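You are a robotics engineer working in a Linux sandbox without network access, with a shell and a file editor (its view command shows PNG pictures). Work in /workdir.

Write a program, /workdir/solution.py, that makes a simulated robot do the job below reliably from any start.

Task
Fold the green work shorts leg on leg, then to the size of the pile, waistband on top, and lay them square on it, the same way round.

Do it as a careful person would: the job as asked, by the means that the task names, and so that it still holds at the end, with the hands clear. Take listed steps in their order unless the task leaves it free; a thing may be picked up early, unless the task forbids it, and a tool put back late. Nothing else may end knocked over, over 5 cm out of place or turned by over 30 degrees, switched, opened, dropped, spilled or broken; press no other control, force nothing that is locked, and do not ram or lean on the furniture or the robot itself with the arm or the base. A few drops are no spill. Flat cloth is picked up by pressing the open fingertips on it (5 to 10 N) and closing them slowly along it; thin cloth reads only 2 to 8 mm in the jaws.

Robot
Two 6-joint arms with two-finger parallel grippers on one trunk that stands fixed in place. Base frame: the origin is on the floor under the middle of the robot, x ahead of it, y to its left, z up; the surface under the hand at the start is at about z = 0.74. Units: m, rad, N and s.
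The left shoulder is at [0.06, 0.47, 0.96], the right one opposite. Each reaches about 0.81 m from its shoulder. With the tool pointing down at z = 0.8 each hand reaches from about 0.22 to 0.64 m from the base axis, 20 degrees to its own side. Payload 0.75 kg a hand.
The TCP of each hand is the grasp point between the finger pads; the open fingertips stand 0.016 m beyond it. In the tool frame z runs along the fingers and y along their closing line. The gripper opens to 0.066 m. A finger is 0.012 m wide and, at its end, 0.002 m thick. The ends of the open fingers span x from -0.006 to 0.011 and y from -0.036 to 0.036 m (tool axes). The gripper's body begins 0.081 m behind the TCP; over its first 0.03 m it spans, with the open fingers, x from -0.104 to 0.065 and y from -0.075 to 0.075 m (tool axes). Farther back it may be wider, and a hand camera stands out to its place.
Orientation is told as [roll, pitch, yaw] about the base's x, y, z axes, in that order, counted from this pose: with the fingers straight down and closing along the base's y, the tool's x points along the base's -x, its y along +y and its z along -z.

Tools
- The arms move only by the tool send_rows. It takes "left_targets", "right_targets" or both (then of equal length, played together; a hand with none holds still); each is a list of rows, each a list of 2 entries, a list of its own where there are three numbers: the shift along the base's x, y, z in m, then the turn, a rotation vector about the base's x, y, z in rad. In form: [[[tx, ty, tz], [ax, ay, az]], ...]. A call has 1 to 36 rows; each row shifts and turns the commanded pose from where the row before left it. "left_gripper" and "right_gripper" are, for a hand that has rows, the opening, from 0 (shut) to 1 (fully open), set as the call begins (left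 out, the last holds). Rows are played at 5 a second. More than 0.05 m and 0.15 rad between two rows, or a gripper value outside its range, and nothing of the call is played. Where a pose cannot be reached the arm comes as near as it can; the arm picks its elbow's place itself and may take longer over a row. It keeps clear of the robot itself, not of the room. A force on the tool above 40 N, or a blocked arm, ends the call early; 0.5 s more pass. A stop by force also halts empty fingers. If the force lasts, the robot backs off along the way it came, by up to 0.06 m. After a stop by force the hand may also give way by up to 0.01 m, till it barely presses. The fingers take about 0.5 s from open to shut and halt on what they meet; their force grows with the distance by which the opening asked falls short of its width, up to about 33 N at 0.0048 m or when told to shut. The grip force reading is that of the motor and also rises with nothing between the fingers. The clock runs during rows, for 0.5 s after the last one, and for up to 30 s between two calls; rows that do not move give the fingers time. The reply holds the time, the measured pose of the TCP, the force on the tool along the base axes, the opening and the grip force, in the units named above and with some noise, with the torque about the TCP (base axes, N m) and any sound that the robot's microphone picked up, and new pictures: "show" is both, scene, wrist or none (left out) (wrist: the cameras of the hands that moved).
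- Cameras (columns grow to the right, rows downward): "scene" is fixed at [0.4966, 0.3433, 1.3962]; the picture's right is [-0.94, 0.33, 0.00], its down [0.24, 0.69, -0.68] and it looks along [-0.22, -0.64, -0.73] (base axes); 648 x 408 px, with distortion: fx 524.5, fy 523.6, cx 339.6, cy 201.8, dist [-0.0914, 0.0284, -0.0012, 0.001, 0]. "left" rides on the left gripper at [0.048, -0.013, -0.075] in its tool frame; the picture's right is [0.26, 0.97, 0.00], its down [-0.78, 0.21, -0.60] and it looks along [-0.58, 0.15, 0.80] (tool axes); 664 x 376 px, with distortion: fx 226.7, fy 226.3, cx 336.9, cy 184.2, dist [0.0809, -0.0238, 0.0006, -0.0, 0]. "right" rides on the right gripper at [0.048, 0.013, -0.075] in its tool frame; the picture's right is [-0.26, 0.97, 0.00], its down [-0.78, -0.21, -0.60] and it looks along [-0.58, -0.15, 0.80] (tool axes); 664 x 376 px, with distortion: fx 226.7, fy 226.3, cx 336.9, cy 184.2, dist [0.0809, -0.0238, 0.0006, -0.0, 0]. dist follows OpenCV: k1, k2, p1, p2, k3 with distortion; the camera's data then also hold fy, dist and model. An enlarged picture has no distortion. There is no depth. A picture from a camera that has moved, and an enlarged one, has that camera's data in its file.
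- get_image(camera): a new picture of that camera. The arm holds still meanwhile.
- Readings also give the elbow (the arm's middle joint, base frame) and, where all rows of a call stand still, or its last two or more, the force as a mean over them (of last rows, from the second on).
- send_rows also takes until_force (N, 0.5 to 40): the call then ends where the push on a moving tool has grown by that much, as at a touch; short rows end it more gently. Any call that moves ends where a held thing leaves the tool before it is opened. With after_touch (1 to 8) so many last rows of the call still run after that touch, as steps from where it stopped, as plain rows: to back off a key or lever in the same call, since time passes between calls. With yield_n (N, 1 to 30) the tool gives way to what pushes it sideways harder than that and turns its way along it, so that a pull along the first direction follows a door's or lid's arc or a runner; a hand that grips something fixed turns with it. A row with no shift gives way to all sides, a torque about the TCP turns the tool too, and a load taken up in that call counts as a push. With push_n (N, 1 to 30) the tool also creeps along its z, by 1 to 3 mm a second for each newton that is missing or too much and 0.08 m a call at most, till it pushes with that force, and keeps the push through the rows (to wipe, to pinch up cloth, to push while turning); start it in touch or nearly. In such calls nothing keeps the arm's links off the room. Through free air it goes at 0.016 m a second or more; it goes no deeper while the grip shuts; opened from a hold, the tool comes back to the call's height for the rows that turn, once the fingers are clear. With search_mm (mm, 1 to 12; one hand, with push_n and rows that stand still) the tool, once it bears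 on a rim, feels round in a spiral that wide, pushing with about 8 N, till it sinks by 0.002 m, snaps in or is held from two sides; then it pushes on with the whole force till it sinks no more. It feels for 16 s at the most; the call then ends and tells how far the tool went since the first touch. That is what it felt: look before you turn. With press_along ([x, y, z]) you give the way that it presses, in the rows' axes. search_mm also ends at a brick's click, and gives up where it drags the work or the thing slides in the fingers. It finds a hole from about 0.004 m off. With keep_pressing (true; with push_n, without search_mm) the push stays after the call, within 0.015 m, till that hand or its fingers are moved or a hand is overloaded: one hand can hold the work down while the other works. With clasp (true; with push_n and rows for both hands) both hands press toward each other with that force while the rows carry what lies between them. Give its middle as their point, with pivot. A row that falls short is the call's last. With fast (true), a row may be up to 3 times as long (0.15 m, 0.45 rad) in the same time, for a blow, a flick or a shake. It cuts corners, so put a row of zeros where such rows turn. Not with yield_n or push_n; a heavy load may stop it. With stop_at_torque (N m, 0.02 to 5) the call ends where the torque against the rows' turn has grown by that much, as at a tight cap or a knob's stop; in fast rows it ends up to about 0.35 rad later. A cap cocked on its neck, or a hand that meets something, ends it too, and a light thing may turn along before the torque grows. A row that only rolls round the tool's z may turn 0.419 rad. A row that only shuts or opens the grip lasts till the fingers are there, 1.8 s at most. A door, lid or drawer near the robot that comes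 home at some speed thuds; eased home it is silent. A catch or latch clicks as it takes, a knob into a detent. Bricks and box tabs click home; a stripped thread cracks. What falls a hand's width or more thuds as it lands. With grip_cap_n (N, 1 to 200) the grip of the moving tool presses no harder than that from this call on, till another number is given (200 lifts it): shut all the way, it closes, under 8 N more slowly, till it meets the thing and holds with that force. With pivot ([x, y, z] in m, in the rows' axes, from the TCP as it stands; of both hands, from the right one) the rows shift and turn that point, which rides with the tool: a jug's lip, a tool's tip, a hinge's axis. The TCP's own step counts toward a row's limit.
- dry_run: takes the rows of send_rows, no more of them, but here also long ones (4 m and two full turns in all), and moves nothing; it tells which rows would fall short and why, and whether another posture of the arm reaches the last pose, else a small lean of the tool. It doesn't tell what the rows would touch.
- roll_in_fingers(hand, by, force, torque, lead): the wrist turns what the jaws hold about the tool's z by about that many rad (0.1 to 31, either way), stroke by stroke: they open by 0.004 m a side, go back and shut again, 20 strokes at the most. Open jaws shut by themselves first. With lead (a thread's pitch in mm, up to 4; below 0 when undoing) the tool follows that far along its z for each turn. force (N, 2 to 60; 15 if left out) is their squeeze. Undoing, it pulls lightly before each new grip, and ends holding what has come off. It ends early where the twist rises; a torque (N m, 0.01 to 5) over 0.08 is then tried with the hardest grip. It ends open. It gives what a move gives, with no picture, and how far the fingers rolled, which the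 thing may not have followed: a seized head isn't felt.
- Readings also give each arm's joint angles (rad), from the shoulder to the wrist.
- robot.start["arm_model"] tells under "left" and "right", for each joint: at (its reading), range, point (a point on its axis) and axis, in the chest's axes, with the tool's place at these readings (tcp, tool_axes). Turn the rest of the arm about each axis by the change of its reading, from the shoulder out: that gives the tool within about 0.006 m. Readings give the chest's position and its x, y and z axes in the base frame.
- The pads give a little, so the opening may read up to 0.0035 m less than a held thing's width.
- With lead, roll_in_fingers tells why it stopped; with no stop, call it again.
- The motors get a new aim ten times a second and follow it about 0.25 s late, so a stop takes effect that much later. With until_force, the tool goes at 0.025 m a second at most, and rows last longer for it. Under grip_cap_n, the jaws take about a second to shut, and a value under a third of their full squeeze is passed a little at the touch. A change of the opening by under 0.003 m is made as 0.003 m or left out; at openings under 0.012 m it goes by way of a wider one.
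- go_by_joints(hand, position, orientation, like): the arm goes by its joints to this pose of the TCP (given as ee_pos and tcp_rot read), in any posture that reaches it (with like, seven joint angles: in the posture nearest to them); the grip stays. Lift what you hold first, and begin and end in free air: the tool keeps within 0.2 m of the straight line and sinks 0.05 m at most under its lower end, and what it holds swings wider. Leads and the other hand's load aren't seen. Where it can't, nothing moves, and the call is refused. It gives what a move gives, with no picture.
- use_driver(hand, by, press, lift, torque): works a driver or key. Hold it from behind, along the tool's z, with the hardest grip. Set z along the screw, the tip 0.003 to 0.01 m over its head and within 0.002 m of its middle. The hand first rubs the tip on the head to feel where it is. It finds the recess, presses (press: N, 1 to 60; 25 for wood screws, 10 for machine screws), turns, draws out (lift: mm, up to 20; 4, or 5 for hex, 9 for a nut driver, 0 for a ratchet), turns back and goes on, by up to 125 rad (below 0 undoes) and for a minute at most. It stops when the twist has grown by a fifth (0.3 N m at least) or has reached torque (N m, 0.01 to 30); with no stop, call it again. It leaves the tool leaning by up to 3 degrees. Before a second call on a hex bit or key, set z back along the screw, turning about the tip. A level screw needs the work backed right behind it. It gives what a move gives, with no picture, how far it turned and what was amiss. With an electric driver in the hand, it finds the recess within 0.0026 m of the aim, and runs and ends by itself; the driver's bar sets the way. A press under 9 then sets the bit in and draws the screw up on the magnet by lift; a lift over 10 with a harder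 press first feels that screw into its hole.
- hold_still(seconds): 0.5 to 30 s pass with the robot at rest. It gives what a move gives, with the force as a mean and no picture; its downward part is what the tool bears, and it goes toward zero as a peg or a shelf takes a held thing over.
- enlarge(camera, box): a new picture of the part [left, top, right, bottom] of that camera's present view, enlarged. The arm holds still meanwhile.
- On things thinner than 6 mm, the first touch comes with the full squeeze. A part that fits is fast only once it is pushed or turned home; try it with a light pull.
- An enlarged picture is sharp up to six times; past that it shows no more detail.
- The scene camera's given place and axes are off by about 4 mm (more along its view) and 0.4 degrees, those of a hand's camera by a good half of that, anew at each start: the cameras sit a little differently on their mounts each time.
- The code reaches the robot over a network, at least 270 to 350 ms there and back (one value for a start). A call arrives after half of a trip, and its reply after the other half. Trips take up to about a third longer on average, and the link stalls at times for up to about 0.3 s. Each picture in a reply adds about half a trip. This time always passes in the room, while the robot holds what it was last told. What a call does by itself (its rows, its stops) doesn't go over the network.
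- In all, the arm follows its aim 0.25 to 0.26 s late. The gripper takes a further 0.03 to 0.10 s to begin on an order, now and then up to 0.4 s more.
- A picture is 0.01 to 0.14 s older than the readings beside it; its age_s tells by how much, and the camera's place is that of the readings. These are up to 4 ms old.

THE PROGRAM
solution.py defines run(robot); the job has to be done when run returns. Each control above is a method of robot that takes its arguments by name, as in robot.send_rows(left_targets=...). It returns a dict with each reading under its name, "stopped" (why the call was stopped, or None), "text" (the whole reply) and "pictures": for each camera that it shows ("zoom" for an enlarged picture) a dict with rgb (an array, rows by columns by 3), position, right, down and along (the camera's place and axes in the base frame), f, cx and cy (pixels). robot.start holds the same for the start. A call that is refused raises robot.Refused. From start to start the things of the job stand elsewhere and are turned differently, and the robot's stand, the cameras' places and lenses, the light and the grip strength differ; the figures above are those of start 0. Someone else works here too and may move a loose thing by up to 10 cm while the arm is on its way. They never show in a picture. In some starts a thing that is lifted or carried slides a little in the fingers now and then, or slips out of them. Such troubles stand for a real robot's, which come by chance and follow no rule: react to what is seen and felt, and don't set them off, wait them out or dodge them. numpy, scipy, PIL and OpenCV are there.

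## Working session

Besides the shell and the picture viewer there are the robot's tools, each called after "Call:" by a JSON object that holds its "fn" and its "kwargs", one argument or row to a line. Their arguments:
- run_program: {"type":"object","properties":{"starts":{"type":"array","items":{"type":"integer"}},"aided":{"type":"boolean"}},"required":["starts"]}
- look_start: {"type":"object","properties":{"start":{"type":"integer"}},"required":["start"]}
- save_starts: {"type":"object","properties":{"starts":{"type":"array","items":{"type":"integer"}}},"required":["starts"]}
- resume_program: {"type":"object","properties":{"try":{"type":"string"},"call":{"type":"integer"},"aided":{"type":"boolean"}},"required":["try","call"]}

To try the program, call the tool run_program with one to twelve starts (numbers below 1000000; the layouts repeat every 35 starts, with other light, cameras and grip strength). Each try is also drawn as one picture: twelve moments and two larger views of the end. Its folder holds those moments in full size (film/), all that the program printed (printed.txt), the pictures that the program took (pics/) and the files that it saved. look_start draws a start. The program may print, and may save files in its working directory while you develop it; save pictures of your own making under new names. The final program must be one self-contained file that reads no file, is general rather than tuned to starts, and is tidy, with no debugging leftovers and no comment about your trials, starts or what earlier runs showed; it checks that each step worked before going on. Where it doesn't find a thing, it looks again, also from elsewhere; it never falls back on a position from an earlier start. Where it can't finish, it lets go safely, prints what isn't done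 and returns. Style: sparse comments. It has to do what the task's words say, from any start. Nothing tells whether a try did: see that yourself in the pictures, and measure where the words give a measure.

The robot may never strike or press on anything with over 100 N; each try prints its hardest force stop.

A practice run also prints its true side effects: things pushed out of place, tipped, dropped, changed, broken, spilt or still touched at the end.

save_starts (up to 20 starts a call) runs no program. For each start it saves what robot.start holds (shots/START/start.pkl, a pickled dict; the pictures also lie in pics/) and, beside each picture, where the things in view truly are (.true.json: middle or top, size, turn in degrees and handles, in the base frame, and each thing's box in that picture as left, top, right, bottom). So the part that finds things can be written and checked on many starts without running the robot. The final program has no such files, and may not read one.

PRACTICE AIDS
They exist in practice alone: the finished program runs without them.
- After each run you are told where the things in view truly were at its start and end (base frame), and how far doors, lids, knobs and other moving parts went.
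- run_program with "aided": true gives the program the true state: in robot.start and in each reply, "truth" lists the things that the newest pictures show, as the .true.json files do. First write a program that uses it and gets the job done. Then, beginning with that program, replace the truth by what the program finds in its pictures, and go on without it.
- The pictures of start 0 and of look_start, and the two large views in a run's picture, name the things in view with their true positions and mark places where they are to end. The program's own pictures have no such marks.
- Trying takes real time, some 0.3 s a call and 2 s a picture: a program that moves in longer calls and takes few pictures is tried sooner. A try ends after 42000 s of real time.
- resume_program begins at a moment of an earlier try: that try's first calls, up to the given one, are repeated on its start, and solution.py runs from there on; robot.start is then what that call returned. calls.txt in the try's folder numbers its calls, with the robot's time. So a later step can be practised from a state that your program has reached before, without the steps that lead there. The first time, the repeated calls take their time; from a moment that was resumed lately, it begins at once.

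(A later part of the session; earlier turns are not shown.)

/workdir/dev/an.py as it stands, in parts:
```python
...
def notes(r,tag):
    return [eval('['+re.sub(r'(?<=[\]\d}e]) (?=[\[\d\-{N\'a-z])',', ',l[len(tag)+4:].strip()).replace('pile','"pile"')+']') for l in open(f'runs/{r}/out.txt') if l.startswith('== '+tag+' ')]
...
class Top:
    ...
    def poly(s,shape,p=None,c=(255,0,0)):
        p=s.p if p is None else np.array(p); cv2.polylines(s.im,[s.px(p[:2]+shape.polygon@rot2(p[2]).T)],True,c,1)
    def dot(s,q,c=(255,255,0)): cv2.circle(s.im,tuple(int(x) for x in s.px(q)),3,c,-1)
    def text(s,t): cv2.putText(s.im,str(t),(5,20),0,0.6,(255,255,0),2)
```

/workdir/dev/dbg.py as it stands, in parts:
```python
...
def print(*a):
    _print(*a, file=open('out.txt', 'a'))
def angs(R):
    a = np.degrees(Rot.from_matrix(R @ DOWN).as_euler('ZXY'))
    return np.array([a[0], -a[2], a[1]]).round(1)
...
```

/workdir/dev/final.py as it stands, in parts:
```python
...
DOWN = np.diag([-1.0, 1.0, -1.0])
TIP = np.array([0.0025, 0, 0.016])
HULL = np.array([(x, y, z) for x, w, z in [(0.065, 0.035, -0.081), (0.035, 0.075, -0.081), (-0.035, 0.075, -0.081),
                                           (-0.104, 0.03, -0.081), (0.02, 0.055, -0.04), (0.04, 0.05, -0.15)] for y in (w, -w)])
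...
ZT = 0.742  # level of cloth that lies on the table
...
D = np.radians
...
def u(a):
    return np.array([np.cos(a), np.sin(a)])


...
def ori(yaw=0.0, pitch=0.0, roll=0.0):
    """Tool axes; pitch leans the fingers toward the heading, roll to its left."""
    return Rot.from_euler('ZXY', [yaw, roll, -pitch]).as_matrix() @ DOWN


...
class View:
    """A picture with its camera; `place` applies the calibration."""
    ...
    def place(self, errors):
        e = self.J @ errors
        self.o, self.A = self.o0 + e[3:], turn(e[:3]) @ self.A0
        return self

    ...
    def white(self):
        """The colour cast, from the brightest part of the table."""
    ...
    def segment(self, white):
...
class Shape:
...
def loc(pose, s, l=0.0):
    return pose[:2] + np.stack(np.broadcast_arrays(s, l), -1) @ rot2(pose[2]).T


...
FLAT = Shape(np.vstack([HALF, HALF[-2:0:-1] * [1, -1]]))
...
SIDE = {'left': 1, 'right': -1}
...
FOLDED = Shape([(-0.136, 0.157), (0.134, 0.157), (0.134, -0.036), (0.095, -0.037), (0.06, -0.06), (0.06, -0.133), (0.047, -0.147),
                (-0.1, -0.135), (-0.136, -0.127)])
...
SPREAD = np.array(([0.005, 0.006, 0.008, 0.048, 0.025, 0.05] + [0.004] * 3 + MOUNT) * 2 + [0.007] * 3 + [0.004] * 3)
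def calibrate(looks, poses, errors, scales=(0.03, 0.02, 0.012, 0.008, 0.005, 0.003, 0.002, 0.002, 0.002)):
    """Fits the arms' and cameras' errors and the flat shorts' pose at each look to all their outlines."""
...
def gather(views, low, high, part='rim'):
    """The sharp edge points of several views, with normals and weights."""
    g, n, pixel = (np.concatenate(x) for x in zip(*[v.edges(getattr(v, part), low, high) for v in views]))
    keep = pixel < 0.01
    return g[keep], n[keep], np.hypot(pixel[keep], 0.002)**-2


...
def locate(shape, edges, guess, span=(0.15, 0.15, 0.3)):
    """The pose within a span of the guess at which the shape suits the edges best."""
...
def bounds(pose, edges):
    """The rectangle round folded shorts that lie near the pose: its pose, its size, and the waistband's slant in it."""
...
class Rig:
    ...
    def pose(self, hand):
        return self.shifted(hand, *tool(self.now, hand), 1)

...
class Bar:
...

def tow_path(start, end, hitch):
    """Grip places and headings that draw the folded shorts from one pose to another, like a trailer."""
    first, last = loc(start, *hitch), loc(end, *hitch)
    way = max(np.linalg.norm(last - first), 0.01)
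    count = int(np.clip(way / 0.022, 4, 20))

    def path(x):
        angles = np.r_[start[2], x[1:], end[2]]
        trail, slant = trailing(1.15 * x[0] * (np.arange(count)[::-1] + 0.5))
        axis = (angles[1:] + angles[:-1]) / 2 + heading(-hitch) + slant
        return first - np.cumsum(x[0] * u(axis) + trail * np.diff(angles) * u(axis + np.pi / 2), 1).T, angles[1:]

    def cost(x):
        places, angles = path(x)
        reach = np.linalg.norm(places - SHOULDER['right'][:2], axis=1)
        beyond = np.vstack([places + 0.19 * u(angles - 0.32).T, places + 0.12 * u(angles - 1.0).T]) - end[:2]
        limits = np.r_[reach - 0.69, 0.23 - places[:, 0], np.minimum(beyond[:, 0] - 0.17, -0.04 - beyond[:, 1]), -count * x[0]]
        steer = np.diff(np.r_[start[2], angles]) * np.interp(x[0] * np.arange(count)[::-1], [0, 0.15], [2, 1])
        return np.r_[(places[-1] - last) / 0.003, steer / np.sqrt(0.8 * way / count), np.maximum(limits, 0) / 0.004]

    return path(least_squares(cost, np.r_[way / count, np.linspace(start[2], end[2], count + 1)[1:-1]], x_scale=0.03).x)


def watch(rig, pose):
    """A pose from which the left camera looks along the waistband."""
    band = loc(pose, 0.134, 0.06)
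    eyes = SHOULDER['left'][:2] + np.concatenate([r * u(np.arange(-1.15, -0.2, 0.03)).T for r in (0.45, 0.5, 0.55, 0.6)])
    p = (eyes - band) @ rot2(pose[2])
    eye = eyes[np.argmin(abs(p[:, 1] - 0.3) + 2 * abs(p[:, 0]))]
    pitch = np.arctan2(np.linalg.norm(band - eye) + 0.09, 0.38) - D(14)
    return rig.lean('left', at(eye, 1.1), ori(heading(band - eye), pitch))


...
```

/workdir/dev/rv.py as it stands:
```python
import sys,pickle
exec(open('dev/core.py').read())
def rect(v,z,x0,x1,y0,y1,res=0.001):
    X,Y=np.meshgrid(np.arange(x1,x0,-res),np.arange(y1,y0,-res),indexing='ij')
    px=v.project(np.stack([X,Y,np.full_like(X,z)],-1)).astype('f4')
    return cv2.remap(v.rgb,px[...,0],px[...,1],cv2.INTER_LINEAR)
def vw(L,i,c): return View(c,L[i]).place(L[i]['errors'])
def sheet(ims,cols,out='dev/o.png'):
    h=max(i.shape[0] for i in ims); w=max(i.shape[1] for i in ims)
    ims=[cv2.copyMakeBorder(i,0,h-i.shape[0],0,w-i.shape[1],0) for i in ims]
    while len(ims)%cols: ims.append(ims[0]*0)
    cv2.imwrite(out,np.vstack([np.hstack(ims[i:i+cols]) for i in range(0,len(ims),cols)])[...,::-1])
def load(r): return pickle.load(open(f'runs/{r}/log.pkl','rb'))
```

```bash
cd /workdir; cat > /tmp/m.py <<'EOF'
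import numpy as np,sys
def rot2(a): return np.array([[np.cos(a),-np.sin(a)],[np.sin(a),np.cos(a)]])
for l in open(sys.argv[1]):
    v=[float(x) for x in l.split()]; n=int(v[0]); P=np.array(v[1:13]).reshape(6,2); c=np.array(v[13:15]); a=np.radians(v[15]+90)
    q=1000*(P-c)@rot2(a)
    print(n,'mid',q[0].round(),'hems',q[1].round(),q[2].round(),'waist',q[3].round(),q[4].round(),'neck',q[5].round(),'width',round(q[5,1]-min(q[1,1],q[2,1])))
EOF
cat > /tmp/027.txt <<'EOF'
1050 0.501 -0.617 0.547 -0.798 0.518 -0.798 0.641 -0.69 0.636 -0.69 0.663 -0.511 0.515 -0.634 -100
1051 0.342 -0.469 0.449 -0.621 0.426 -0.634 0.498 -0.485 0.494 -0.493 0.46 -0.311 0.356 -0.491 -82
1052 0.346 -0.514 0.424 -0.683 0.395 -0.689 0.502 -0.553 0.499 -0.556 0.487 -0.373 0.363 -0.537 -89
1053 0.474 -0.508 0.545 -0.678 0.513 -0.689 0.627 -0.56 0.622 -0.555 0.623 -0.378 0.49 -0.528 -92
1054 0.35 -0.552 0.429 -0.713 0.403 -0.719 0.508 -0.588 0.506 -0.594 0.489 -0.409 0.373 -0.569 -87
1055 0.446 -0.508 0.574 -0.631 0.546 -0.666 0.612 -0.482 0.598 -0.505 0.536 -0.339 0.479 -0.518 -70
1056 0.482 -0.483 0.543 -0.661 0.511 -0.665 0.624 -0.545 0.613 -0.556 0.642 -0.374 0.485 -0.502 -95
1057 0.424 -0.535 0.554 -0.66 0.528 -0.676 0.584 -0.523 0.582 -0.539 0.518 -0.367 0.444 -0.537 -69
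1058 0.443 -0.514 0.462 -0.688 0.436 -0.69 0.569 -0.612 0.559 -0.618 0.624 -0.446 0.455 -0.529 -108
1059 0.409 -0.525 0.452 -0.699 0.446 -0.694 0.555 -0.597 0.57 -0.563 0.569 -0.415 0.412 -0.548 -93
1060 0.529 -0.4 0.647 -0.537 0.624 -0.552 0.691 -0.394 0.683 -0.408 0.63 -0.23 0.548 -0.414 -73
1061 0.36 -0.536 0.423 -0.71 0.396 -0.721 0.504 -0.597 0.5 -0.589 0.513 -0.411 0.38 -0.556 -97
EOF
python3 /tmp/m.py /tmp/027.txt; grep -l detergent shots/6/pics/*.true.json | head -1 | xargs python3 -c "
import json,sys
for t in (lambda d:d if isinstance(d,list) else d.get('things',d))(json.load(open(sys.argv[1]))):
    if 'deterg' in str(t): print(t)"; ls runs/027_start1056/pics | tail -9; cat runs/027_start1056/pics/$(ls runs/027_start1056/pics | grep right.json | tail -1) | tr -d ' \n'; python3 -c "
from PIL import Image; print(Image.open('runs/027_start1056/film.png').size)"
```

```text
1050 mid [-17.  14.] hems [  60. -156.] [  31. -161.] waist [134. -33.] [129. -34.] neck [124. 147.] width 308
1051 mid [-11.  24.] hems [  74. -142.] [  49. -151.] waist [141. -14.] [136. -21.] neck [128. 164.] width 315
1052 mid [-17.  23.] hems [  58. -147.] [  29. -153.] waist [139. -18.] [136. -21.] neck [127. 162.] width 314
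1053 mid [-17.  19.] hems [  60. -148.] [  29. -160.] waist [138. -27.] [133. -22.] neck [128. 155.] width 315
1054 mid [-22.  18.] hems [  48. -147.] [  22. -151.] waist [134. -26.] [132. -32.] neck [124. 154.] width 305
1055 mid [-28.  21.] hems [  51. -139.] [  12. -162.] waist [137. -12.] [116. -28.] neck [115. 149.] width 311
1056 mid [-5. 19.] hems [  72. -153.] [  40. -160.] waist [142. -31.] [132. -43.] neck [145. 141.] width 301
1057 mid [-18.   9.] hems [  59. -154.] [  29. -160.] waist [136. -37.] [128. -51.] neck [130. 132.] width 292
1058 mid [-16.  11.] hems [  56. -149.] [  32. -159.] waist [134. -44.] [126. -53.] neck [135. 131.] width 290
1059 mid [-4. 23.] hems [  48. -149.] [  42. -144.] waist [145. -41.] [159.  -7.] neck [150. 141.] width 290
1060 mid [-14.  19.] hems [  59. -147.] [  32. -154.] waist [143. -23.] [131. -34.] neck [132. 152.] width 306
1061 mid [-22.  17.] hems [  61. -148.] [  36. -162.] waist [128. -26.] [123. -18.] neck [114. 160.] width 322
078_right.png
078_scene.json
078_scene.png
079_left.json
079_left.png
079_right.json
079_right.png
079_scene.json
079_scene.png
{"position":[0.4633,-0.4307,1.1305],"right":[-0.8679,0.4942,-0.0494],"down":[0.43,0.7975,0.4231],"along":[0.2485,0.3461,-0.9047],"f":226.7,"cx":336.9,"cy":184.2,"fy":226.3,"dist":[0.0809,-0.0238,0.0006,-0.0,0],"model":"radial","age_s":0.022}(1280, 1000)Traceback (most recent call last):
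  File "<string>", line 3, in <module>
    for t in (lambda d:d if isinstance(d,list) else d.get('things',d))(json.load(open(sys.argv[1]))):
                                                                                      ~~~~~~~~^^^
IndexError: list index out of range
```

View /workdir/runs/027_start1056/film.png

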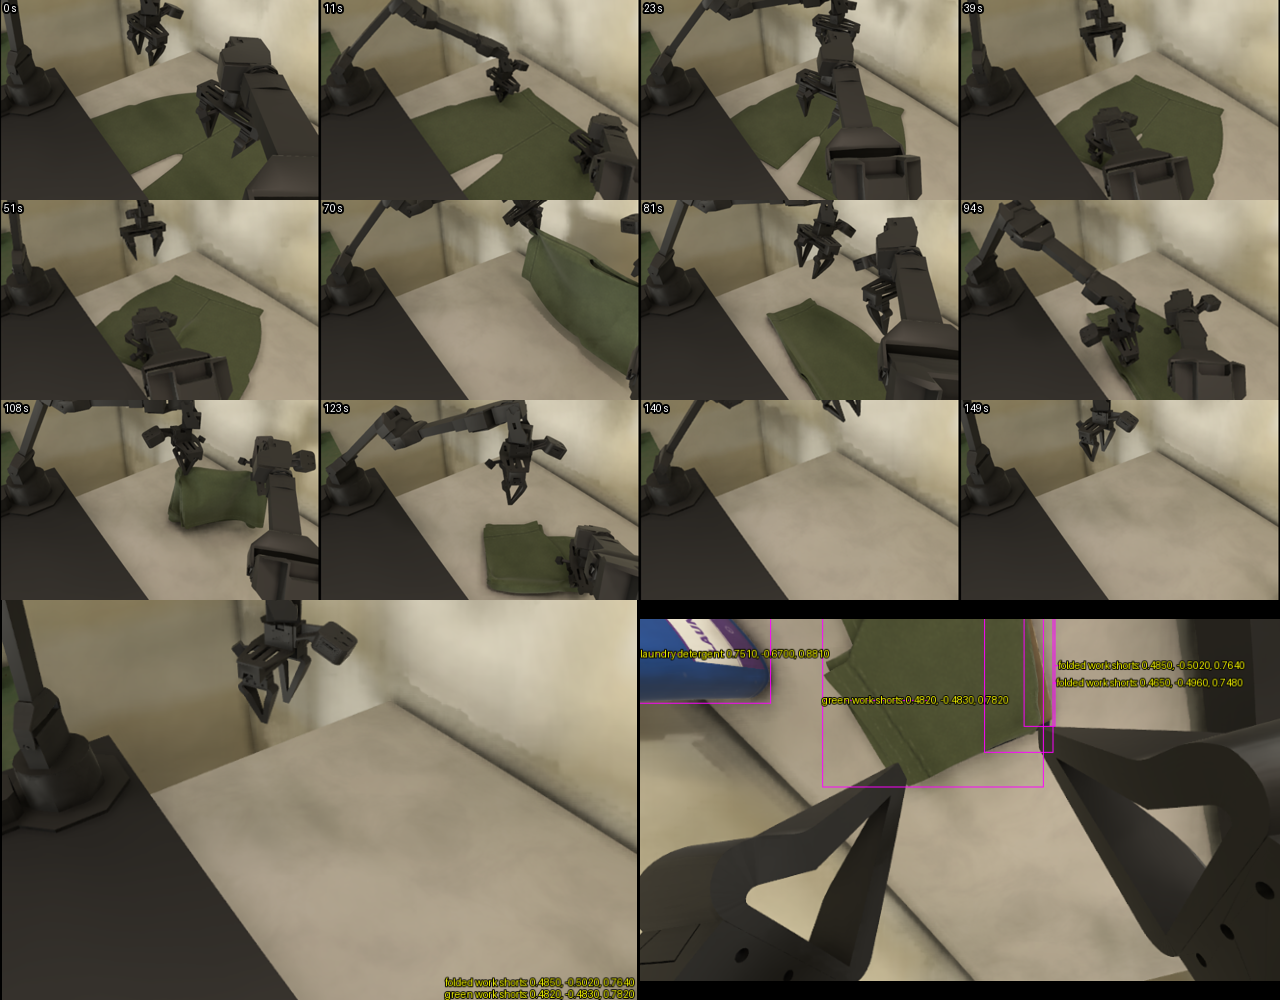

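```bash
cd /workdir; cat > /tmp/u1.py <<'EOF'
exec(open('dev/an.py').read()); exec(open('dev/final.py').read())
import glob,json,os
from PIL import Image
MA={'left':np.array([[0.26,0.97,0],[-0.78,0.21,-0.6],[-0.58,0.15,0.8]]).T,'right':np.array([[-0.26,0.97,0],[-0.78,-0.21,-0.6],[-0.58,-0.15,0.8]]).T}
def rd(f):
    c=os.path.basename(f)[4:-4]; j=json.load(open(f[:-3]+'json')); j['rgb']=np.array(Image.open(f).convert('RGB')); r={'pictures':{c:j}}
    if c!='scene':
        R=Rot.from_matrix(np.array([j['right'],j['down'],j['along']]).T@MA[c].T).as_matrix()
        r[c+'_tcp_rot']=Rot.from_matrix(R@DOWN).as_euler('xyz'); r[c+'_ee_pos']=np.array(j['position'])-R@[0.048,-0.013*SIDE[c],-0.075]
    return View(c,r)
mm=lambda x:np.round(1000*np.array(x)).astype(int).tolist()
ims=[]
for l in open(f'/tmp/{sys.argv[1]}.txt'):
    v=[float(x) for x in l.split()]; n=int(v[0]); P=np.array(v[1:13]).reshape(6,2); pile=np.r_[v[13:15],D(v[15]+90)]
    fs=sorted(glob.glob(f'runs/{sys.argv[1]}_start{n}/pics/*.png')); by={}
    for f in fs: by.setdefault(os.path.basename(f)[:3],[]).append(f)
    ks=sorted(by); looks=[[rd(f) for f in by[k]] for k in ks if len(by[k])==3][:2]
    W={x.camera:x.white() for x in looks[0]}; e=np.zeros(len(SPREAD))
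    for lk in looks:
        for x in lk: x.place(e).segment(W[x.camera])
    p=locate(FLAT,gather(looks[0],ZT,ZT),np.array([.22,.04,0])); e,ps=calibrate(looks,[p]*2,e)
    V=[rd(f).place(e).segment(W['right']) for f in fs if f.endswith('right.png')][-2:]
    E=gather(V,0.778,0.79); pose,size,sl=bounds(locate(FOLDED,E,pile,(.05,.05,.2)),E)
    q=(E[0]-pose[:2])@rot2(pile[2]); ok=(abs(q)<0.19).all(1); nn=E[1]@rot2(pile[2])
    ext=[np.percentile(q[ok&(nn[:,a]>.7),a],97)+np.percentile(-q[ok&(nn[:,a]<-.7),a],97) for a in (0,1)]
    print(n,'size',mm(size),'extent',mm(ext),'shift',mm((pose[:2]-pile[:2])@rot2(pile[2])),'turn',round(np.degrees(pose[2]-pile[2]),1))
    T=Top(V,pile,0.785,-0.19,0.19,-0.2,0.2,0.00125)
    T.im=np.clip(T.im*(170/np.percentile(T.im[...,1],85)),0,255).astype('u1')
    T.poly(Shape([(-.139,-.1585),(.139,-.1585),(.139,.1585),(-.139,.1585)])); T.text(n)
    for x in P[1:]: T.dot(x)
    ims.append(T.im)
sheet(ims,4)
EOF
python3 /tmp/u1.py 027
cat > /tmp/u2.py <<'EOF'
import pickle,glob,numpy as np
for d in sorted(glob.glob('runs/02[2-6]_start*')):
    try: L=pickle.load(open(d+'/log.pkl','rb'))
    except Exception: continue
    T=[(i,t) for i,x in enumerate(L) for t in x.get('truth') or [] if t['name'].startswith('laundry')]
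    if T:
        a=T[0][1]; mv=[(i,t['centre'],t['yaw']) for i,t in T if t['centre']!=a['centre'] or t['yaw']!=a['yaw']]
        if mv or d.endswith('start6'): print(d,a['centre'],a['yaw'],a.get('size'),mv[:1],mv[-1:])
EOF
python3 /tmp/u2.py
```

```text
1050 size [270, 300] extent [275, 303] shift [-7, 1] turn -0.1
1051 size [272, 311] extent [277, 319] shift [3, 5] turn 2.4
1052 size [278, 301] extent [282, 310] shift [-1, 12] turn 2.3
1053 size [278, 306] extent [283, 310] shift [-5, 5] turn 0.8
1054 size [279, 299] extent [287, 304] shift [-8, 12] turn -0.7
1055 size [281, 306] extent [282, 313] shift [-14, 5] turn 3.0
1056 size [272, 297] extent [279, 300] shift [6, 2] turn -0.3
1057 size [272, 296] extent [278, 300] shift [-3, 4] turn -0.2
1058 size [269, 294] extent [277, 299] shift [-3, 0] turn -2.8
1059 size [290, 301] extent [295, 303] shift [12, 4] turn 0.3
1060 size [280, 306] extent [285, 311] shift [3, 6] turn 0.4
1061 size [268, 305] extent [271, 314] shift [-11, 9] turn 0.8
runs/022_start6 [0.75, -0.67, 0.881] -82.0 [0.165, 0.092, 0.283] [] []
```

View /workdir/dev/o.png

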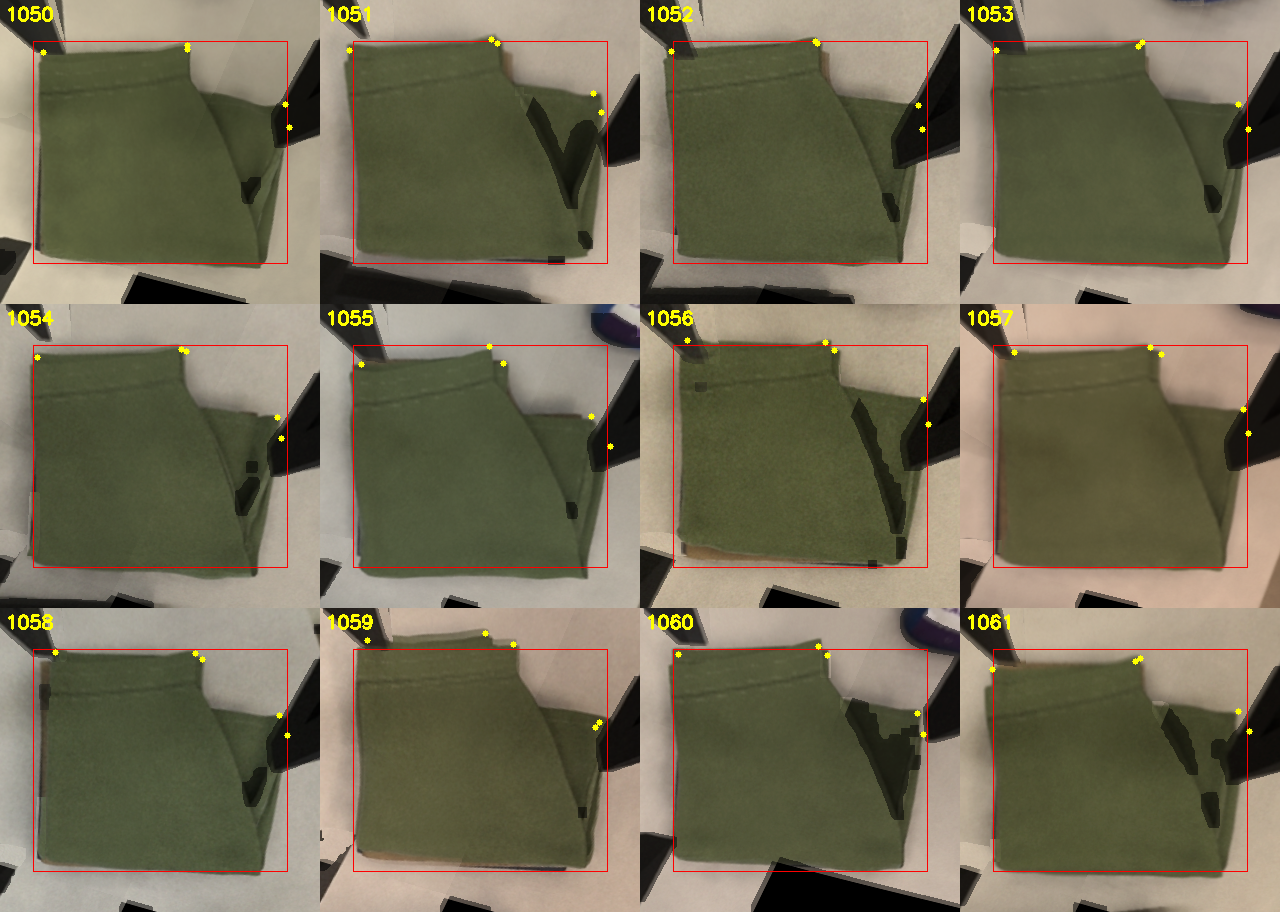

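```bash
cd /workdir; cat > /tmp/u3.py <<'EOF'
import sys,glob,json,numpy as np,cv2,os
r=sys.argv[1]; a,b=int(sys.argv[2]),int(sys.argv[3]); cams=sys.argv[4].split(',') if len(sys.argv)>4 else ['left','right']
ims=[]
for f in sorted(glob.glob(f'runs/{r}/pics/*.png')):
    n=os.path.basename(f)
    if a<=int(n[:3])<=b and n[4:-4] in cams:
        im=cv2.imread(f); j=json.load(open(f[:-3]+'json'))
        im=cv2.resize(im if 'scene' in n else im[::-1,::-1],(500,284)).copy(); cv2.putText(im,n[:-4]+str(np.round(j['position'],2)),(5,20),0,0.55,(0,255,255),2); ims.append(im)
while len(ims)%3: ims.append(ims[0]*0)
cv2.imwrite('dev/o.png',np.vstack([np.hstack(ims[i:i+3]) for i in range(0,len(ims),3)]))
EOF
ls runs/027_start1056/pics/*.png | xargs -n1 basename | tr '\n' ' '; python3 /tmp/u3.py 027_start1056 70 77
```

```text
000_left.png 000_right.png 000_scene.png 001_left.png 001_right.png 001_scene.png 002_right.png 002_scene.png 003_left.png 014_left.png 014_right.png 014_scene.png 022_right.png 033_right.png 035_left.png 044_left.png 044_right.png 044_scene.png 045_left.png 045_right.png 045_scene.png 048_left.png 048_right.png 048_scene.png 049_left.png 049_right.png 049_scene.png 050_left.png 050_right.png 050_scene.png 062_left.png 062_right.png 062_scene.png 063_left.png 063_right.png 063_scene.png 066_left.png 066_scene.png 067_right.png 068_left.png 068_scene.png 069_right.png 070_left.png 070_right.png 071_left.png 071_right.png 073_left.png 073_right.png 074_left.png 074_right.png 078_left.png 078_right.png 078_scene.png 079_left.png 079_right.png 079_scene.png 
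```

View /workdir/dev/o.png

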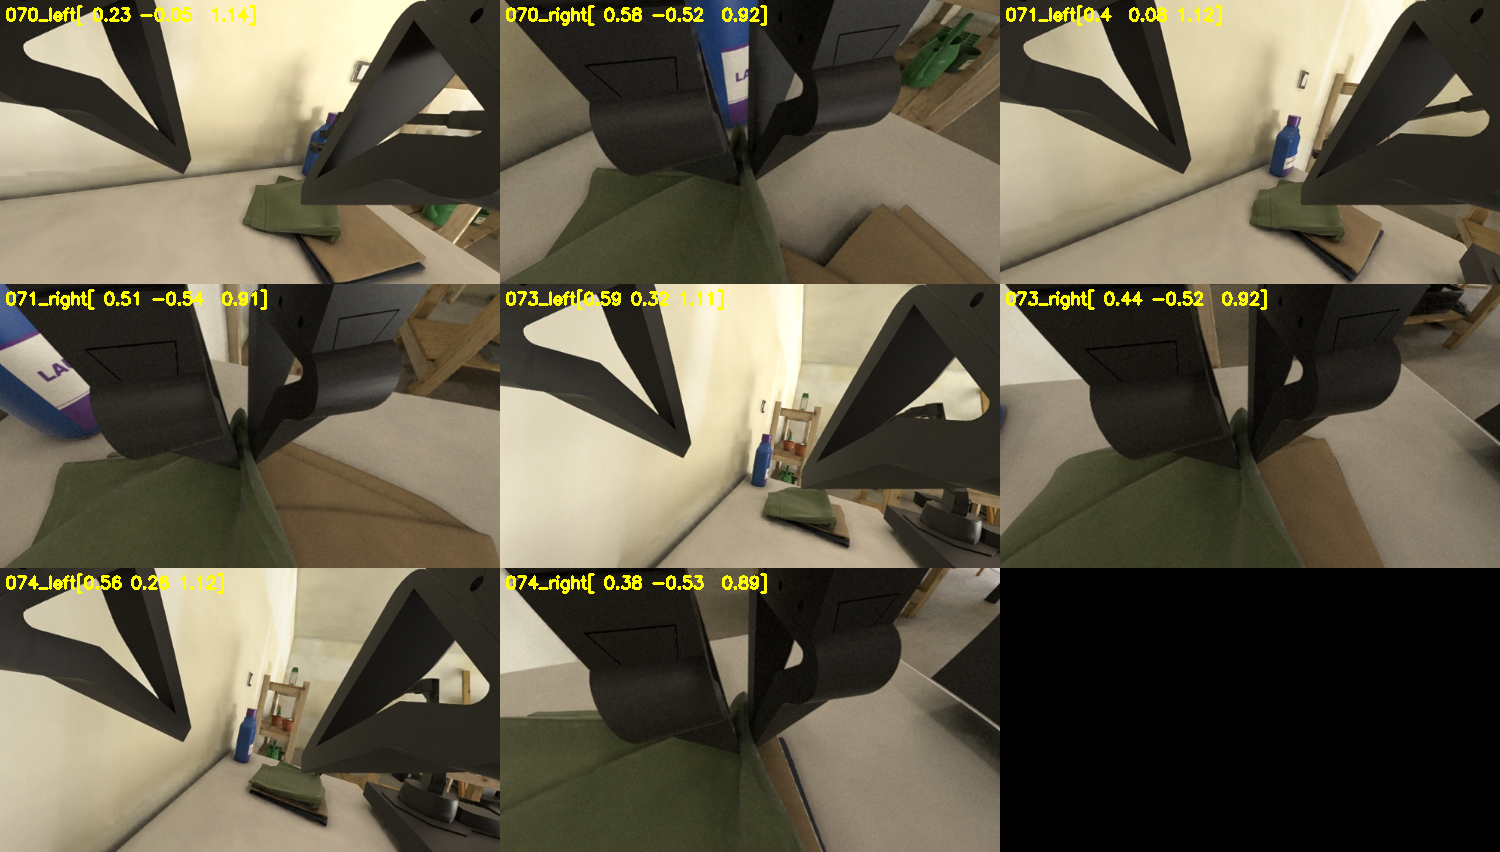

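```bash
cd /workdir; cat > /tmp/u4.py <<'EOF'
src=open('/tmp/u1.py').read(); exec(src[:src.index('ims=[]')])
def toolof(f):
    j=json.load(open(f[:-3]+'json')); R=Rot.from_matrix(np.array([j['right'],j['down'],j['along']]).T@MA['right'].T).as_matrix()
    return np.array(j['position'])-R@[0.048,0.013,-0.075]+R@TIP,R
for n in sys.argv[2:]:
    fs=sorted(glob.glob(f'runs/{sys.argv[1]}_start{n}/pics/*right.png'))
    for f in fs[-7:-2]:
        p,R=toolof(f); H=p+(HULL-TIP)@R.T
        print(n,f[-13:],p,angs(R),'hull max x',H[H[:,0].argmax()])
EOF
python3 /tmp/u4.py 027 1056 1053 1058; cat runs/027_start1056/calls.txt | tail -12; cat /tmp/p8.py | head -20
```

```text
1056 069_right.png [ 0.448 -0.186  0.756] [-40.5   2.    2.3] hull max x [ 0.543 -0.233  0.857]
1056 070_right.png [ 0.613 -0.55   0.826] [-26.6   1.7   0.4] hull max x [ 0.719 -0.57   0.927]
1056 071_right.png [ 0.523 -0.59   0.824] [-58.5   0.8   0. ] hull max x [ 0.606 -0.582  0.922]
1056 073_right.png [ 0.434 -0.572  0.826] [-84.9   1.6   0.9] hull max x [ 0.51  -0.6    0.925]
1056 074_right.png [ 0.372 -0.582  0.795] [-92.9   1.8   1.6] hull max x [ 0.446 -0.55   0.893]
1053 067_right.png [ 0.45  -0.2    0.755] [-34.9   2.1  -1.1] hull max x [ 0.553 -0.232  0.856]
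1053 068_right.png [ 0.599 -0.49   0.811] [-31.2  -1.4  -2.7] hull max x [ 0.71  -0.517  0.903]
1053 069_right.png [ 0.513 -0.566  0.834] [-59.    0.1  -2.6] hull max x [ 0.6   -0.557  0.928]
1053 071_right.png [ 0.441 -0.598  0.821] [-73.1   0.6  -2.3] hull max x [ 0.527 -0.61   0.915]
1053 072_right.png [ 0.375 -0.618  0.797] [-84.4   1.   -2. ] hull max x [ 0.456 -0.646  0.892]
1058 068_right.png [ 0.449 -0.198  0.765] [-42.8  -1.   -1.4] hull max x [ 0.55  -0.248  0.859]
1058 069_right.png [ 0.575 -0.524  0.829] [-51.3  -3.1  -0.4] hull max x [ 0.668 -0.592  0.919]
1058 070_right.png [ 0.449 -0.561  0.85 ] [-89.9  -1.2  -1.6] hull max x [ 0.526 -0.601  0.944]
1058 072_right.png [ 0.379 -0.582  0.824] [-98.2  -0.9  -1.1] hull max x [ 0.46  -0.563  0.92 ]
1058 073_right.png [ 0.321 -0.58   0.801] [-108.5   -0.4   -1. ] hull max x [ 0.404 -0.574  0.897]
55 118.8 s send_rows
56 119.5 s get_image
57 123.4 s send_rows
58 124.1 s get_image
59 128.8 s send_rows
60 132.2 s send_rows
61 135.7 s send_rows
62 138.0 s send_rows
63 139.6 s send_rows
64 141.1 s send_rows
65 144.8 s send_rows
66 148.6 s send_rows
exec(open('dev/an.py').read())
mm=lambda x:np.round(1000*np.array(x)).astype(int).tolist()
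ims=[]
for r in sys.argv[1:]:
    r=r.replace('_','_start'); L=load(r); NN=pickle.load(open(f'runs/{r}/notes.pkl','rb')); N={a[0]:(i,a) for i,a in NN}
    pile=np.array(N['halved'][1][5]); g=lambda q:mm((np.array(q)[...,:2]-pile[:2])@rot2(pile[2]))
    print(r)
    for i,a in NN:
        if a[0]=='follow': print('      follow',mm(a[1][:2]),round(np.degrees(a[1][2])),a[2:])
        if a[0]=='tow':
            t=tr(L,i-1); P=tr(L,i-1,'folded')
            print('  ',i,g(a[2]),round(a[2][2],3),round(a[4]-np.degrees(pile[2])),'hems',g(t['own_corners'][:2]),[c[2] for c in t['own_corners'][:2]],'neck',g(t['neck']),'pile',P and (g(P['centre']),P['yaw']))
    for i in idx(r,'tow<')[:4]:
        im=L[i]['pictures']['right']['rgb']; im=np.clip(im*(170/np.percentile(im[...,1],85)),0,255).astype('u1')[:250,80:580]
        ims.append(cv2.resize(im,None,fx=0.75,fy=0.75,interpolation=cv2.INTER_AREA))
sheet(ims,4)
```

```bash
cd /workdir; cat /tmp/q0.py | head -30; cat > /tmp/q9.py <<'EOF'
exec(open('dev/an.py').read()); src=open('dev/final.py').read(); exec(src)
import glob
t=src[src.index('def tow_path'):src.index('def watch')]
old="beyond = np.vstack([places + 0.19 * u(angles - 0.32).T, places + 0.12 * u(angles - 1.0).T]) - end[:2]"
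exec(t.replace('tow_path','new_path').replace(old,"beyond = np.vstack([places + r * u(angles - a).T for r, a in ((0.19, 0.32), (0.12, 1.0), (0.115, 1.6))]) - end[:2]"))
BOT={}
for d in glob.glob('runs/0[12]*_start*'):
    n=int(d.split('start')[1])%35
    if n in BOT or not os.path.exists(d+'/log.pkl') if (os:=__import__('os')) else 0: continue
    if d[5:8]<'020': continue
    L=pickle.load(open(d+'/log.pkl','rb')); T=[t for x in L for t in x.get('truth') or [] if t['name'].startswith('laundry')]
    if T: BOT[n]=T[0]['centre'][:2]
RUNS={}
for d in sorted(glob.glob('runs/02[0-5]_start*')):
    try: N={a[0]:a for i,a in pickle.load(open(d+'/notes.pkl','rb'))[::-1]}
    except Exception: continue
    if 'tow' in N: RUNS[int(d.split('start')[1])%35]=(np.array(N['package'][1]),np.array(N['halved'][5]),np.array([-0.112,-0.09]))
pickle.dump((BOT,RUNS),open('/tmp/bot.pkl','wb'))
print(len(BOT),len(RUNS))
EOF
python3 /tmp/q9.py
cat > /tmp/q10.py <<'EOF'
exec(open('dev/an.py').read()); src=open('dev/final.py').read(); exec(src)
t=src[src.index('def tow_path'):src.index('def watch')]
old="beyond = np.vstack([places + 0.19 * u(angles - 0.32).T, places + 0.12 * u(angles - 1.0).T]) - end[:2]"
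exec(t.replace('tow_path','new_path').replace(old,"beyond = np.vstack([places + r * u(angles - a).T for r, a in ((0.19, 0.32), (0.12, 1.0), (0.115, 1.6))]) - end[:2]"))
BOT,RUNS=pickle.load(open('/tmp/bot.pkl','rb')); rng=np.random.default_rng(0)
def clear(pl,an,b):
    k=np.linspace(0,len(an)-1,100); pl=np.c_[np.interp(k,range(len(an)),pl[:,0]),np.interp(k,range(len(an)),pl[:,1])]; an=np.interp(k,range(len(an)),an)
    def dist(P):
        q=abs((P-b)@rot2(D(-82)))-[0.0825-0.04,0.046-0.04]; return (np.linalg.norm(np.maximum(q,0),axis=-1)-0.04).min()
    return dist(np.array([p+((HULL-TIP)@ori(a-np.pi/2).T)[:,:2] for p,a in zip(pl,an)])),dist(pl+0.175*u(an-0.33).T)
for n in sorted(RUNS):
    pk,pile,h=RUNS[n]
    if n not in BOT: continue
    out=[]
    for f in (tow_path,new_path):
        R=[]
        for k in range(6):
            p=pk+rng.normal(0,[.005,.005,.04]); pl,an=f(p,pile+[0,0,D(1)],h)
            R.append([*clear(pl,an,BOT[n]),-np.linalg.norm(pl[-1]-loc(pile+[0,0,D(1)],*h))])
        out.append((1000*np.min(R,0)).round())
    print(n,pile.round(2),BOT[n],*out)
EOF
python3 /tmp/q10.py
```

```text
exec(open('dev/an.py').read())
mm=lambda x:np.round(1000*np.nan_to_num(np.array(x,float),nan=.999)).astype(int).tolist()
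DATA=pickle.load(open('/tmp/q.pkl','rb'))
def V(d):
    v=View.__new__(View); v.__dict__.update(d); return v
25 24
0 [ 0.52 -0.63 -0.17] [0.8, -0.77] [43. 54. -1.] [-2. 50. -2.]
1 [ 0.36 -0.5   0.14] [0.75, -0.67] [205. 201.  -0.] [204. 201.  -0.]
2 [ 0.36 -0.54  0.01] [0.75, -0.67] [155. 154.  -0.] [153. 153.  -0.]
3 [ 0.49 -0.53 -0.03] [0.75, -0.67] [32. 47. -1.] [32. 47. -1.]
4 [ 0.37 -0.57  0.03] [0.75, -0.72] [164. 165.  -0.] [164. 165.  -0.]
5 [ 0.48 -0.52  0.35] [0.75, -0.67] [101.  94.  -1.] [103.  95.  -1.]
6 [ 0.48 -0.51 -0.09] [0.75, -0.67] [39. 52. -2.] [31. 60. -2.]
7 [ 0.45 -0.54  0.36] [0.75, -0.67] [125. 116.  -0.] [123. 115.  -0.]
8 [ 0.45 -0.53 -0.32] [0.75, -0.67] [33. 46. -2.] [32. 50. -5.]
9 [ 0.41 -0.55 -0.06] [0.75, -0.67] [90. 96. -1.] [91. 96. -1.]
10 [ 0.55 -0.41  0.29] [0.8, -0.57] [59. 70. -1.] [59. 70. -1.]
11 [ 0.38 -0.55 -0.13] [0.75, -0.72] [137. 144.  -1.] [130. 143.  -1.]
12 [ 0.44 -0.49  0.15] [0.75, -0.62] [100. 107.  -1.] [ 97. 107.  -1.]
13 [ 0.47 -0.55 -0.12] [0.75, -0.67] [22. 38. -1.] [-5. 38. -9.]
16 [ 0.39 -0.47  0.37] [0.75, -0.62] [196. 180.  -0.] [196. 180.  -0.]
17 [ 0.47 -0.42 -0.05] [0.85, -0.57] [119. 151.  -2.] [112. 149.  -6.]
19 [ 0.61 -0.43 -0.15] [0.85, -0.57] [ -4.  21. -19.] [ -5.  21. -22.]
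22 [ 0.5  -0.49  0.43] [0.8, -0.62] [112. 110.  -1.] [112. 110.  -1.]
23 [ 0.35 -0.56 -0.18] [0.75, -0.72] [152. 151.  -2.] [133. 151.  -3.]
26 [ 0.39 -0.45 -0.01] [0.8, -0.62] [173. 188.  -1.] [168. 187.  -1.]
28 [ 0.35 -0.58 -0.12] [0.75, -0.72] [150. 150.  -1.] [145. 149.  -1.]
31 [ 0.44 -0.55 -0.29] [0.75, -0.67] [35. 46. -2.] [34. 51. -4.]
33 [ 0.35 -0.43  0.16] [0.75, -0.57] [191. 186.  -0.] [193. 187.  -0.]
34 [ 0.5  -0.48  0.15] [0.8, -0.62] [ 82. 101.  -1.] [ 82. 101.  -1.]
```

```bash
cd /workdir; cat > /tmp/q11.py <<'EOF'
src0=open('/tmp/q10.py').read(); exec(src0[:src0.index('for n in sorted')])
NEW='''
SWEEP = np.array([(0.19, 0.32), (0.155, 0.5), (0.125, 0.75), (0.11, 1.05), (0.112, 1.3), (0.108, 1.55), (0.112, 1.8)])
'''
exec(NEW)
def mk(name,cx,cy):
    exec(t.replace('tow_path',name).replace(old,"beyond = np.vstack([places + r * u(angles - a).T for r, a in SWEEP]) - end[:2]").replace('- 0.17, -0.04',f'- {cx}, {cy}'),globals())
mk('p1',0.17,-0.04); mk('p2',0.18,-0.05)
import time; tiles=[]
for n in (0,3,6,8,13,19,31,10):
    pk,pile,h=RUNS[n]; out=[]; g=lambda q:(q-pile[:2])@rot2(pile[2])
    im=np.full((400,400,3),255,'u1'); px=lambda q:np.rint(np.c_[260-450*q[:,1],280-450*q[:,0]]).astype('i4')
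    cv2.polylines(im,[px(FOLDED.polygon)],True,(0,0,0),1); cv2.polylines(im,[px(g(BOT[n]+np.array([[1,1],[1,-1],[-1,-1],[-1,1]])*[.0825,.046]@rot2(D(-82)).T))],True,(0,0,0),1)
    for f,c in ((tow_path,(0,0,255)),(p1,(255,0,0)),(p2,(0,160,0))):
        R=[]; rng=np.random.default_rng(0); t0=time.time()
        for k in range(8):
            p=pk+rng.normal(0,[.005,.005,.04])*(k>0); pl,an=f(p,pile+[0,0,D(1)],h)
            R.append([*clear(pl,an,BOT[n]),-np.linalg.norm(pl[-1]-loc(pile+[0,0,D(1)],*h))])
            if k<3: cv2.polylines(im,[px(g(pl))],False,c,1); cv2.polylines(im,[px(g(pl+0.17*u(an-0.33).T))],False,c,1)
        out+=[(1000*np.min(R,0)).round(),round((time.time()-t0)/8,2)]
    print(n,pile.round(2),*out); cv2.putText(im,str(n),(5,390),0,0.5,(0,0,0),1); tiles.append(im)
cv2.imwrite('dev/o.png',np.vstack([np.hstack(tiles[:4]),np.hstack(tiles[4:])]))
EOF
python3 /tmp/q11.py
```

```text
0 [ 0.52 -0.63 -0.17] [43. 54. -1.] 0.02 [49. 55. -8.] 0.03 [45. 54. -1.] 0.02
3 [ 0.49 -0.53 -0.03] [31. 46. -1.] 0.01 [24. 46. -9.] 0.02 [31. 52. -1.] 0.02
6 [ 0.48 -0.51 -0.09] [ 5. 52. -2.] 0.02 [ 38.  57. -21.] 0.03 [45. 67. -2.] 0.02
8 [ 0.45 -0.53 -0.32] [32. 46. -2.] 0.02 [ 47.  61. -10.] 0.03 [26. 55. -7.] 0.02
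13 [ 0.47 -0.55 -0.12] [21. 34. -1.] 0.02 [ 12.  37. -10.] 0.03 [22. 40. -5.] 0.02
19 [ 0.61 -0.43 -0.15] [-33.  19. -17.] 0.02 [ -2.  24. -24.] 0.03 [ -5.  22. -16.] 0.03
31 [ 0.44 -0.55 -0.29] [35. 47. -2.] 0.02 [31. 60. -7.] 0.03 [28. 52. -4.] 0.02
10 [ 0.55 -0.41  0.29] [59. 70. -1.] 0.01 [59. 70. -1.] 0.02 [59. 70. -1.] 0.02
```

View /workdir/dev/o.png

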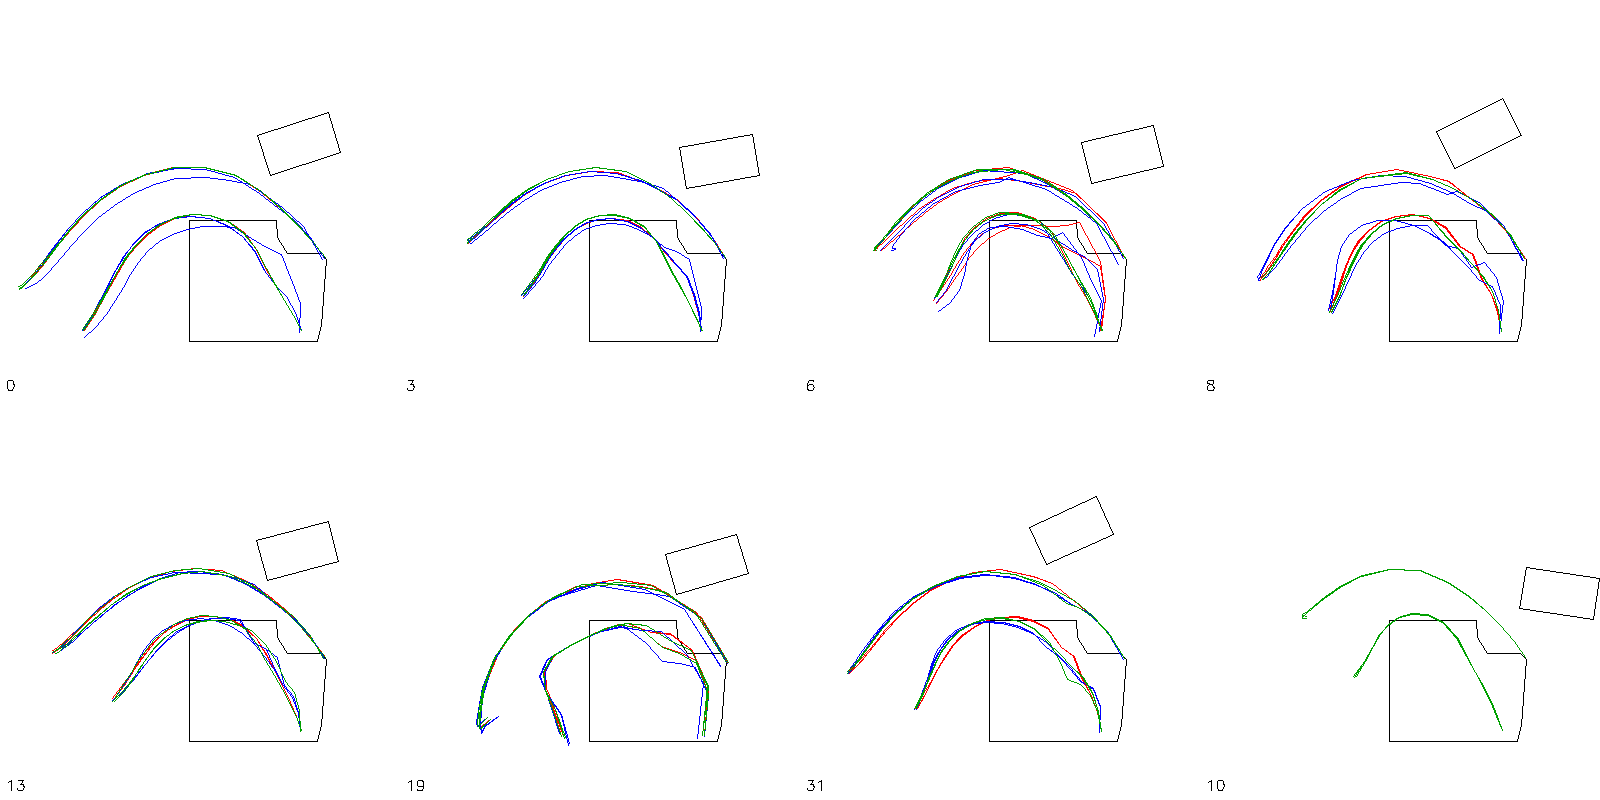

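```bash
cd /workdir; cat > /tmp/q12.py <<'EOF'
src0=open('/tmp/q10.py').read(); exec(src0[:src0.index('for n in sorted')])
SWEEP = np.array([(0.19, 0.32), (0.125, 0.75), (0.112, 1.3), (0.112, 1.8)])
def mk(name,cx,cy,R):
    s=t.replace('tow_path',name).replace(old,"beyond = np.vstack([places + r * u(angles - a).T for r, a in SWEEP]) - end[:2]").replace('np.minimum(beyond[:, 0] - 0.17, -0.04 - beyond[:, 1])',f'{R} - np.linalg.norm(beyond - [{cx}, {cy}], axis=1)')
    exec(s,globals())
mk('p1',0.30,-0.17,0.17); mk('p2',0.30,-0.17,0.185)
import time; tiles=[]
for n in (0,3,6,8,13,19,31,17):
    pk,pile,h=RUNS[n]; out=[]; g=lambda q:(q-pile[:2])@rot2(pile[2])
    im=np.full((400,400,3),255,'u1'); px=lambda q:np.rint(np.c_[260-450*q[:,1],280-450*q[:,0]]).astype('i4')
    cv2.polylines(im,[px(FOLDED.polygon)],True,(0,0,0),1); cv2.polylines(im,[px(g(BOT[n]+np.array([[1,1],[1,-1],[-1,-1],[-1,1]])*[.0825,.046]@rot2(D(-82)).T))],True,(0,0,0),1)
    for f,c in ((tow_path,(0,0,255)),(p1,(255,0,0)),(p2,(0,160,0))):
        R=[]; rng=np.random.default_rng(0); t0=time.time()
        for k in range(20):
            p=pk+rng.normal(0,[.005,.005,.04])*(k>0); pl,an=f(p,pile+[0,0,D(1)],h)
            R.append([*clear(pl,an,BOT[n]),-np.linalg.norm(pl[-1]-loc(pile+[0,0,D(1)],*h)),-abs(np.diff(an,2)).max()*0.0573])
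            if k<4: cv2.polylines(im,[px(g(pl))],False,c,1); cv2.polylines(im,[px(g(pl+0.17*u(an-0.33).T))],False,c,1)
        out+=[(1000*np.min(R,0)).round()]
    print(n,pile.round(2),*out); cv2.putText(im,str(n),(5,390),0,0.5,(0,0,0),1); tiles.append(im)
cv2.imwrite('dev/o.png',np.vstack([np.hstack(tiles[:4]),np.hstack(tiles[4:])]))
EOF
python3 /tmp/q12.py
```

```text
0 [ 0.52 -0.63 -0.17] [43. 48. -1. -5.] [ 57.  63.  -3. -12.] [ 65.  69.  -5. -21.]
3 [ 0.49 -0.53 -0.03] [31. 46. -1. -5.] [42. 55. -1. -4.] [50. 66. -4. -7.]
6 [ 0.48 -0.51 -0.09] [  5.  52.  -2. -24.] [56. 72. -3. -7.] [ 51.  84.  -7. -46.]
8 [ 0.45 -0.53 -0.32] [ 32.  46.  -3. -15.] [ 48.  65.  -9. -21.] [ 45.  73. -15. -48.]
13 [ 0.47 -0.55 -0.12] [21. 34. -1. -8.] [32. 46. -2. -6.] [ 43.  54.  -6. -14.]
19 [ 0.61 -0.43 -0.15] [-33.  19. -19. -36.] [-12.  26. -26. -37.] [ -7.  34. -34. -44.]
31 [ 0.44 -0.55 -0.29] [  4.  37.  -2. -21.] [ 37.  60.  -8. -27.] [ 40.  67. -15. -42.]
17 [ 0.47 -0.42 -0.05] [118. 150.  -2. -13.] [108. 155.  -4. -29.] [101. 159.  -7. -44.]
```

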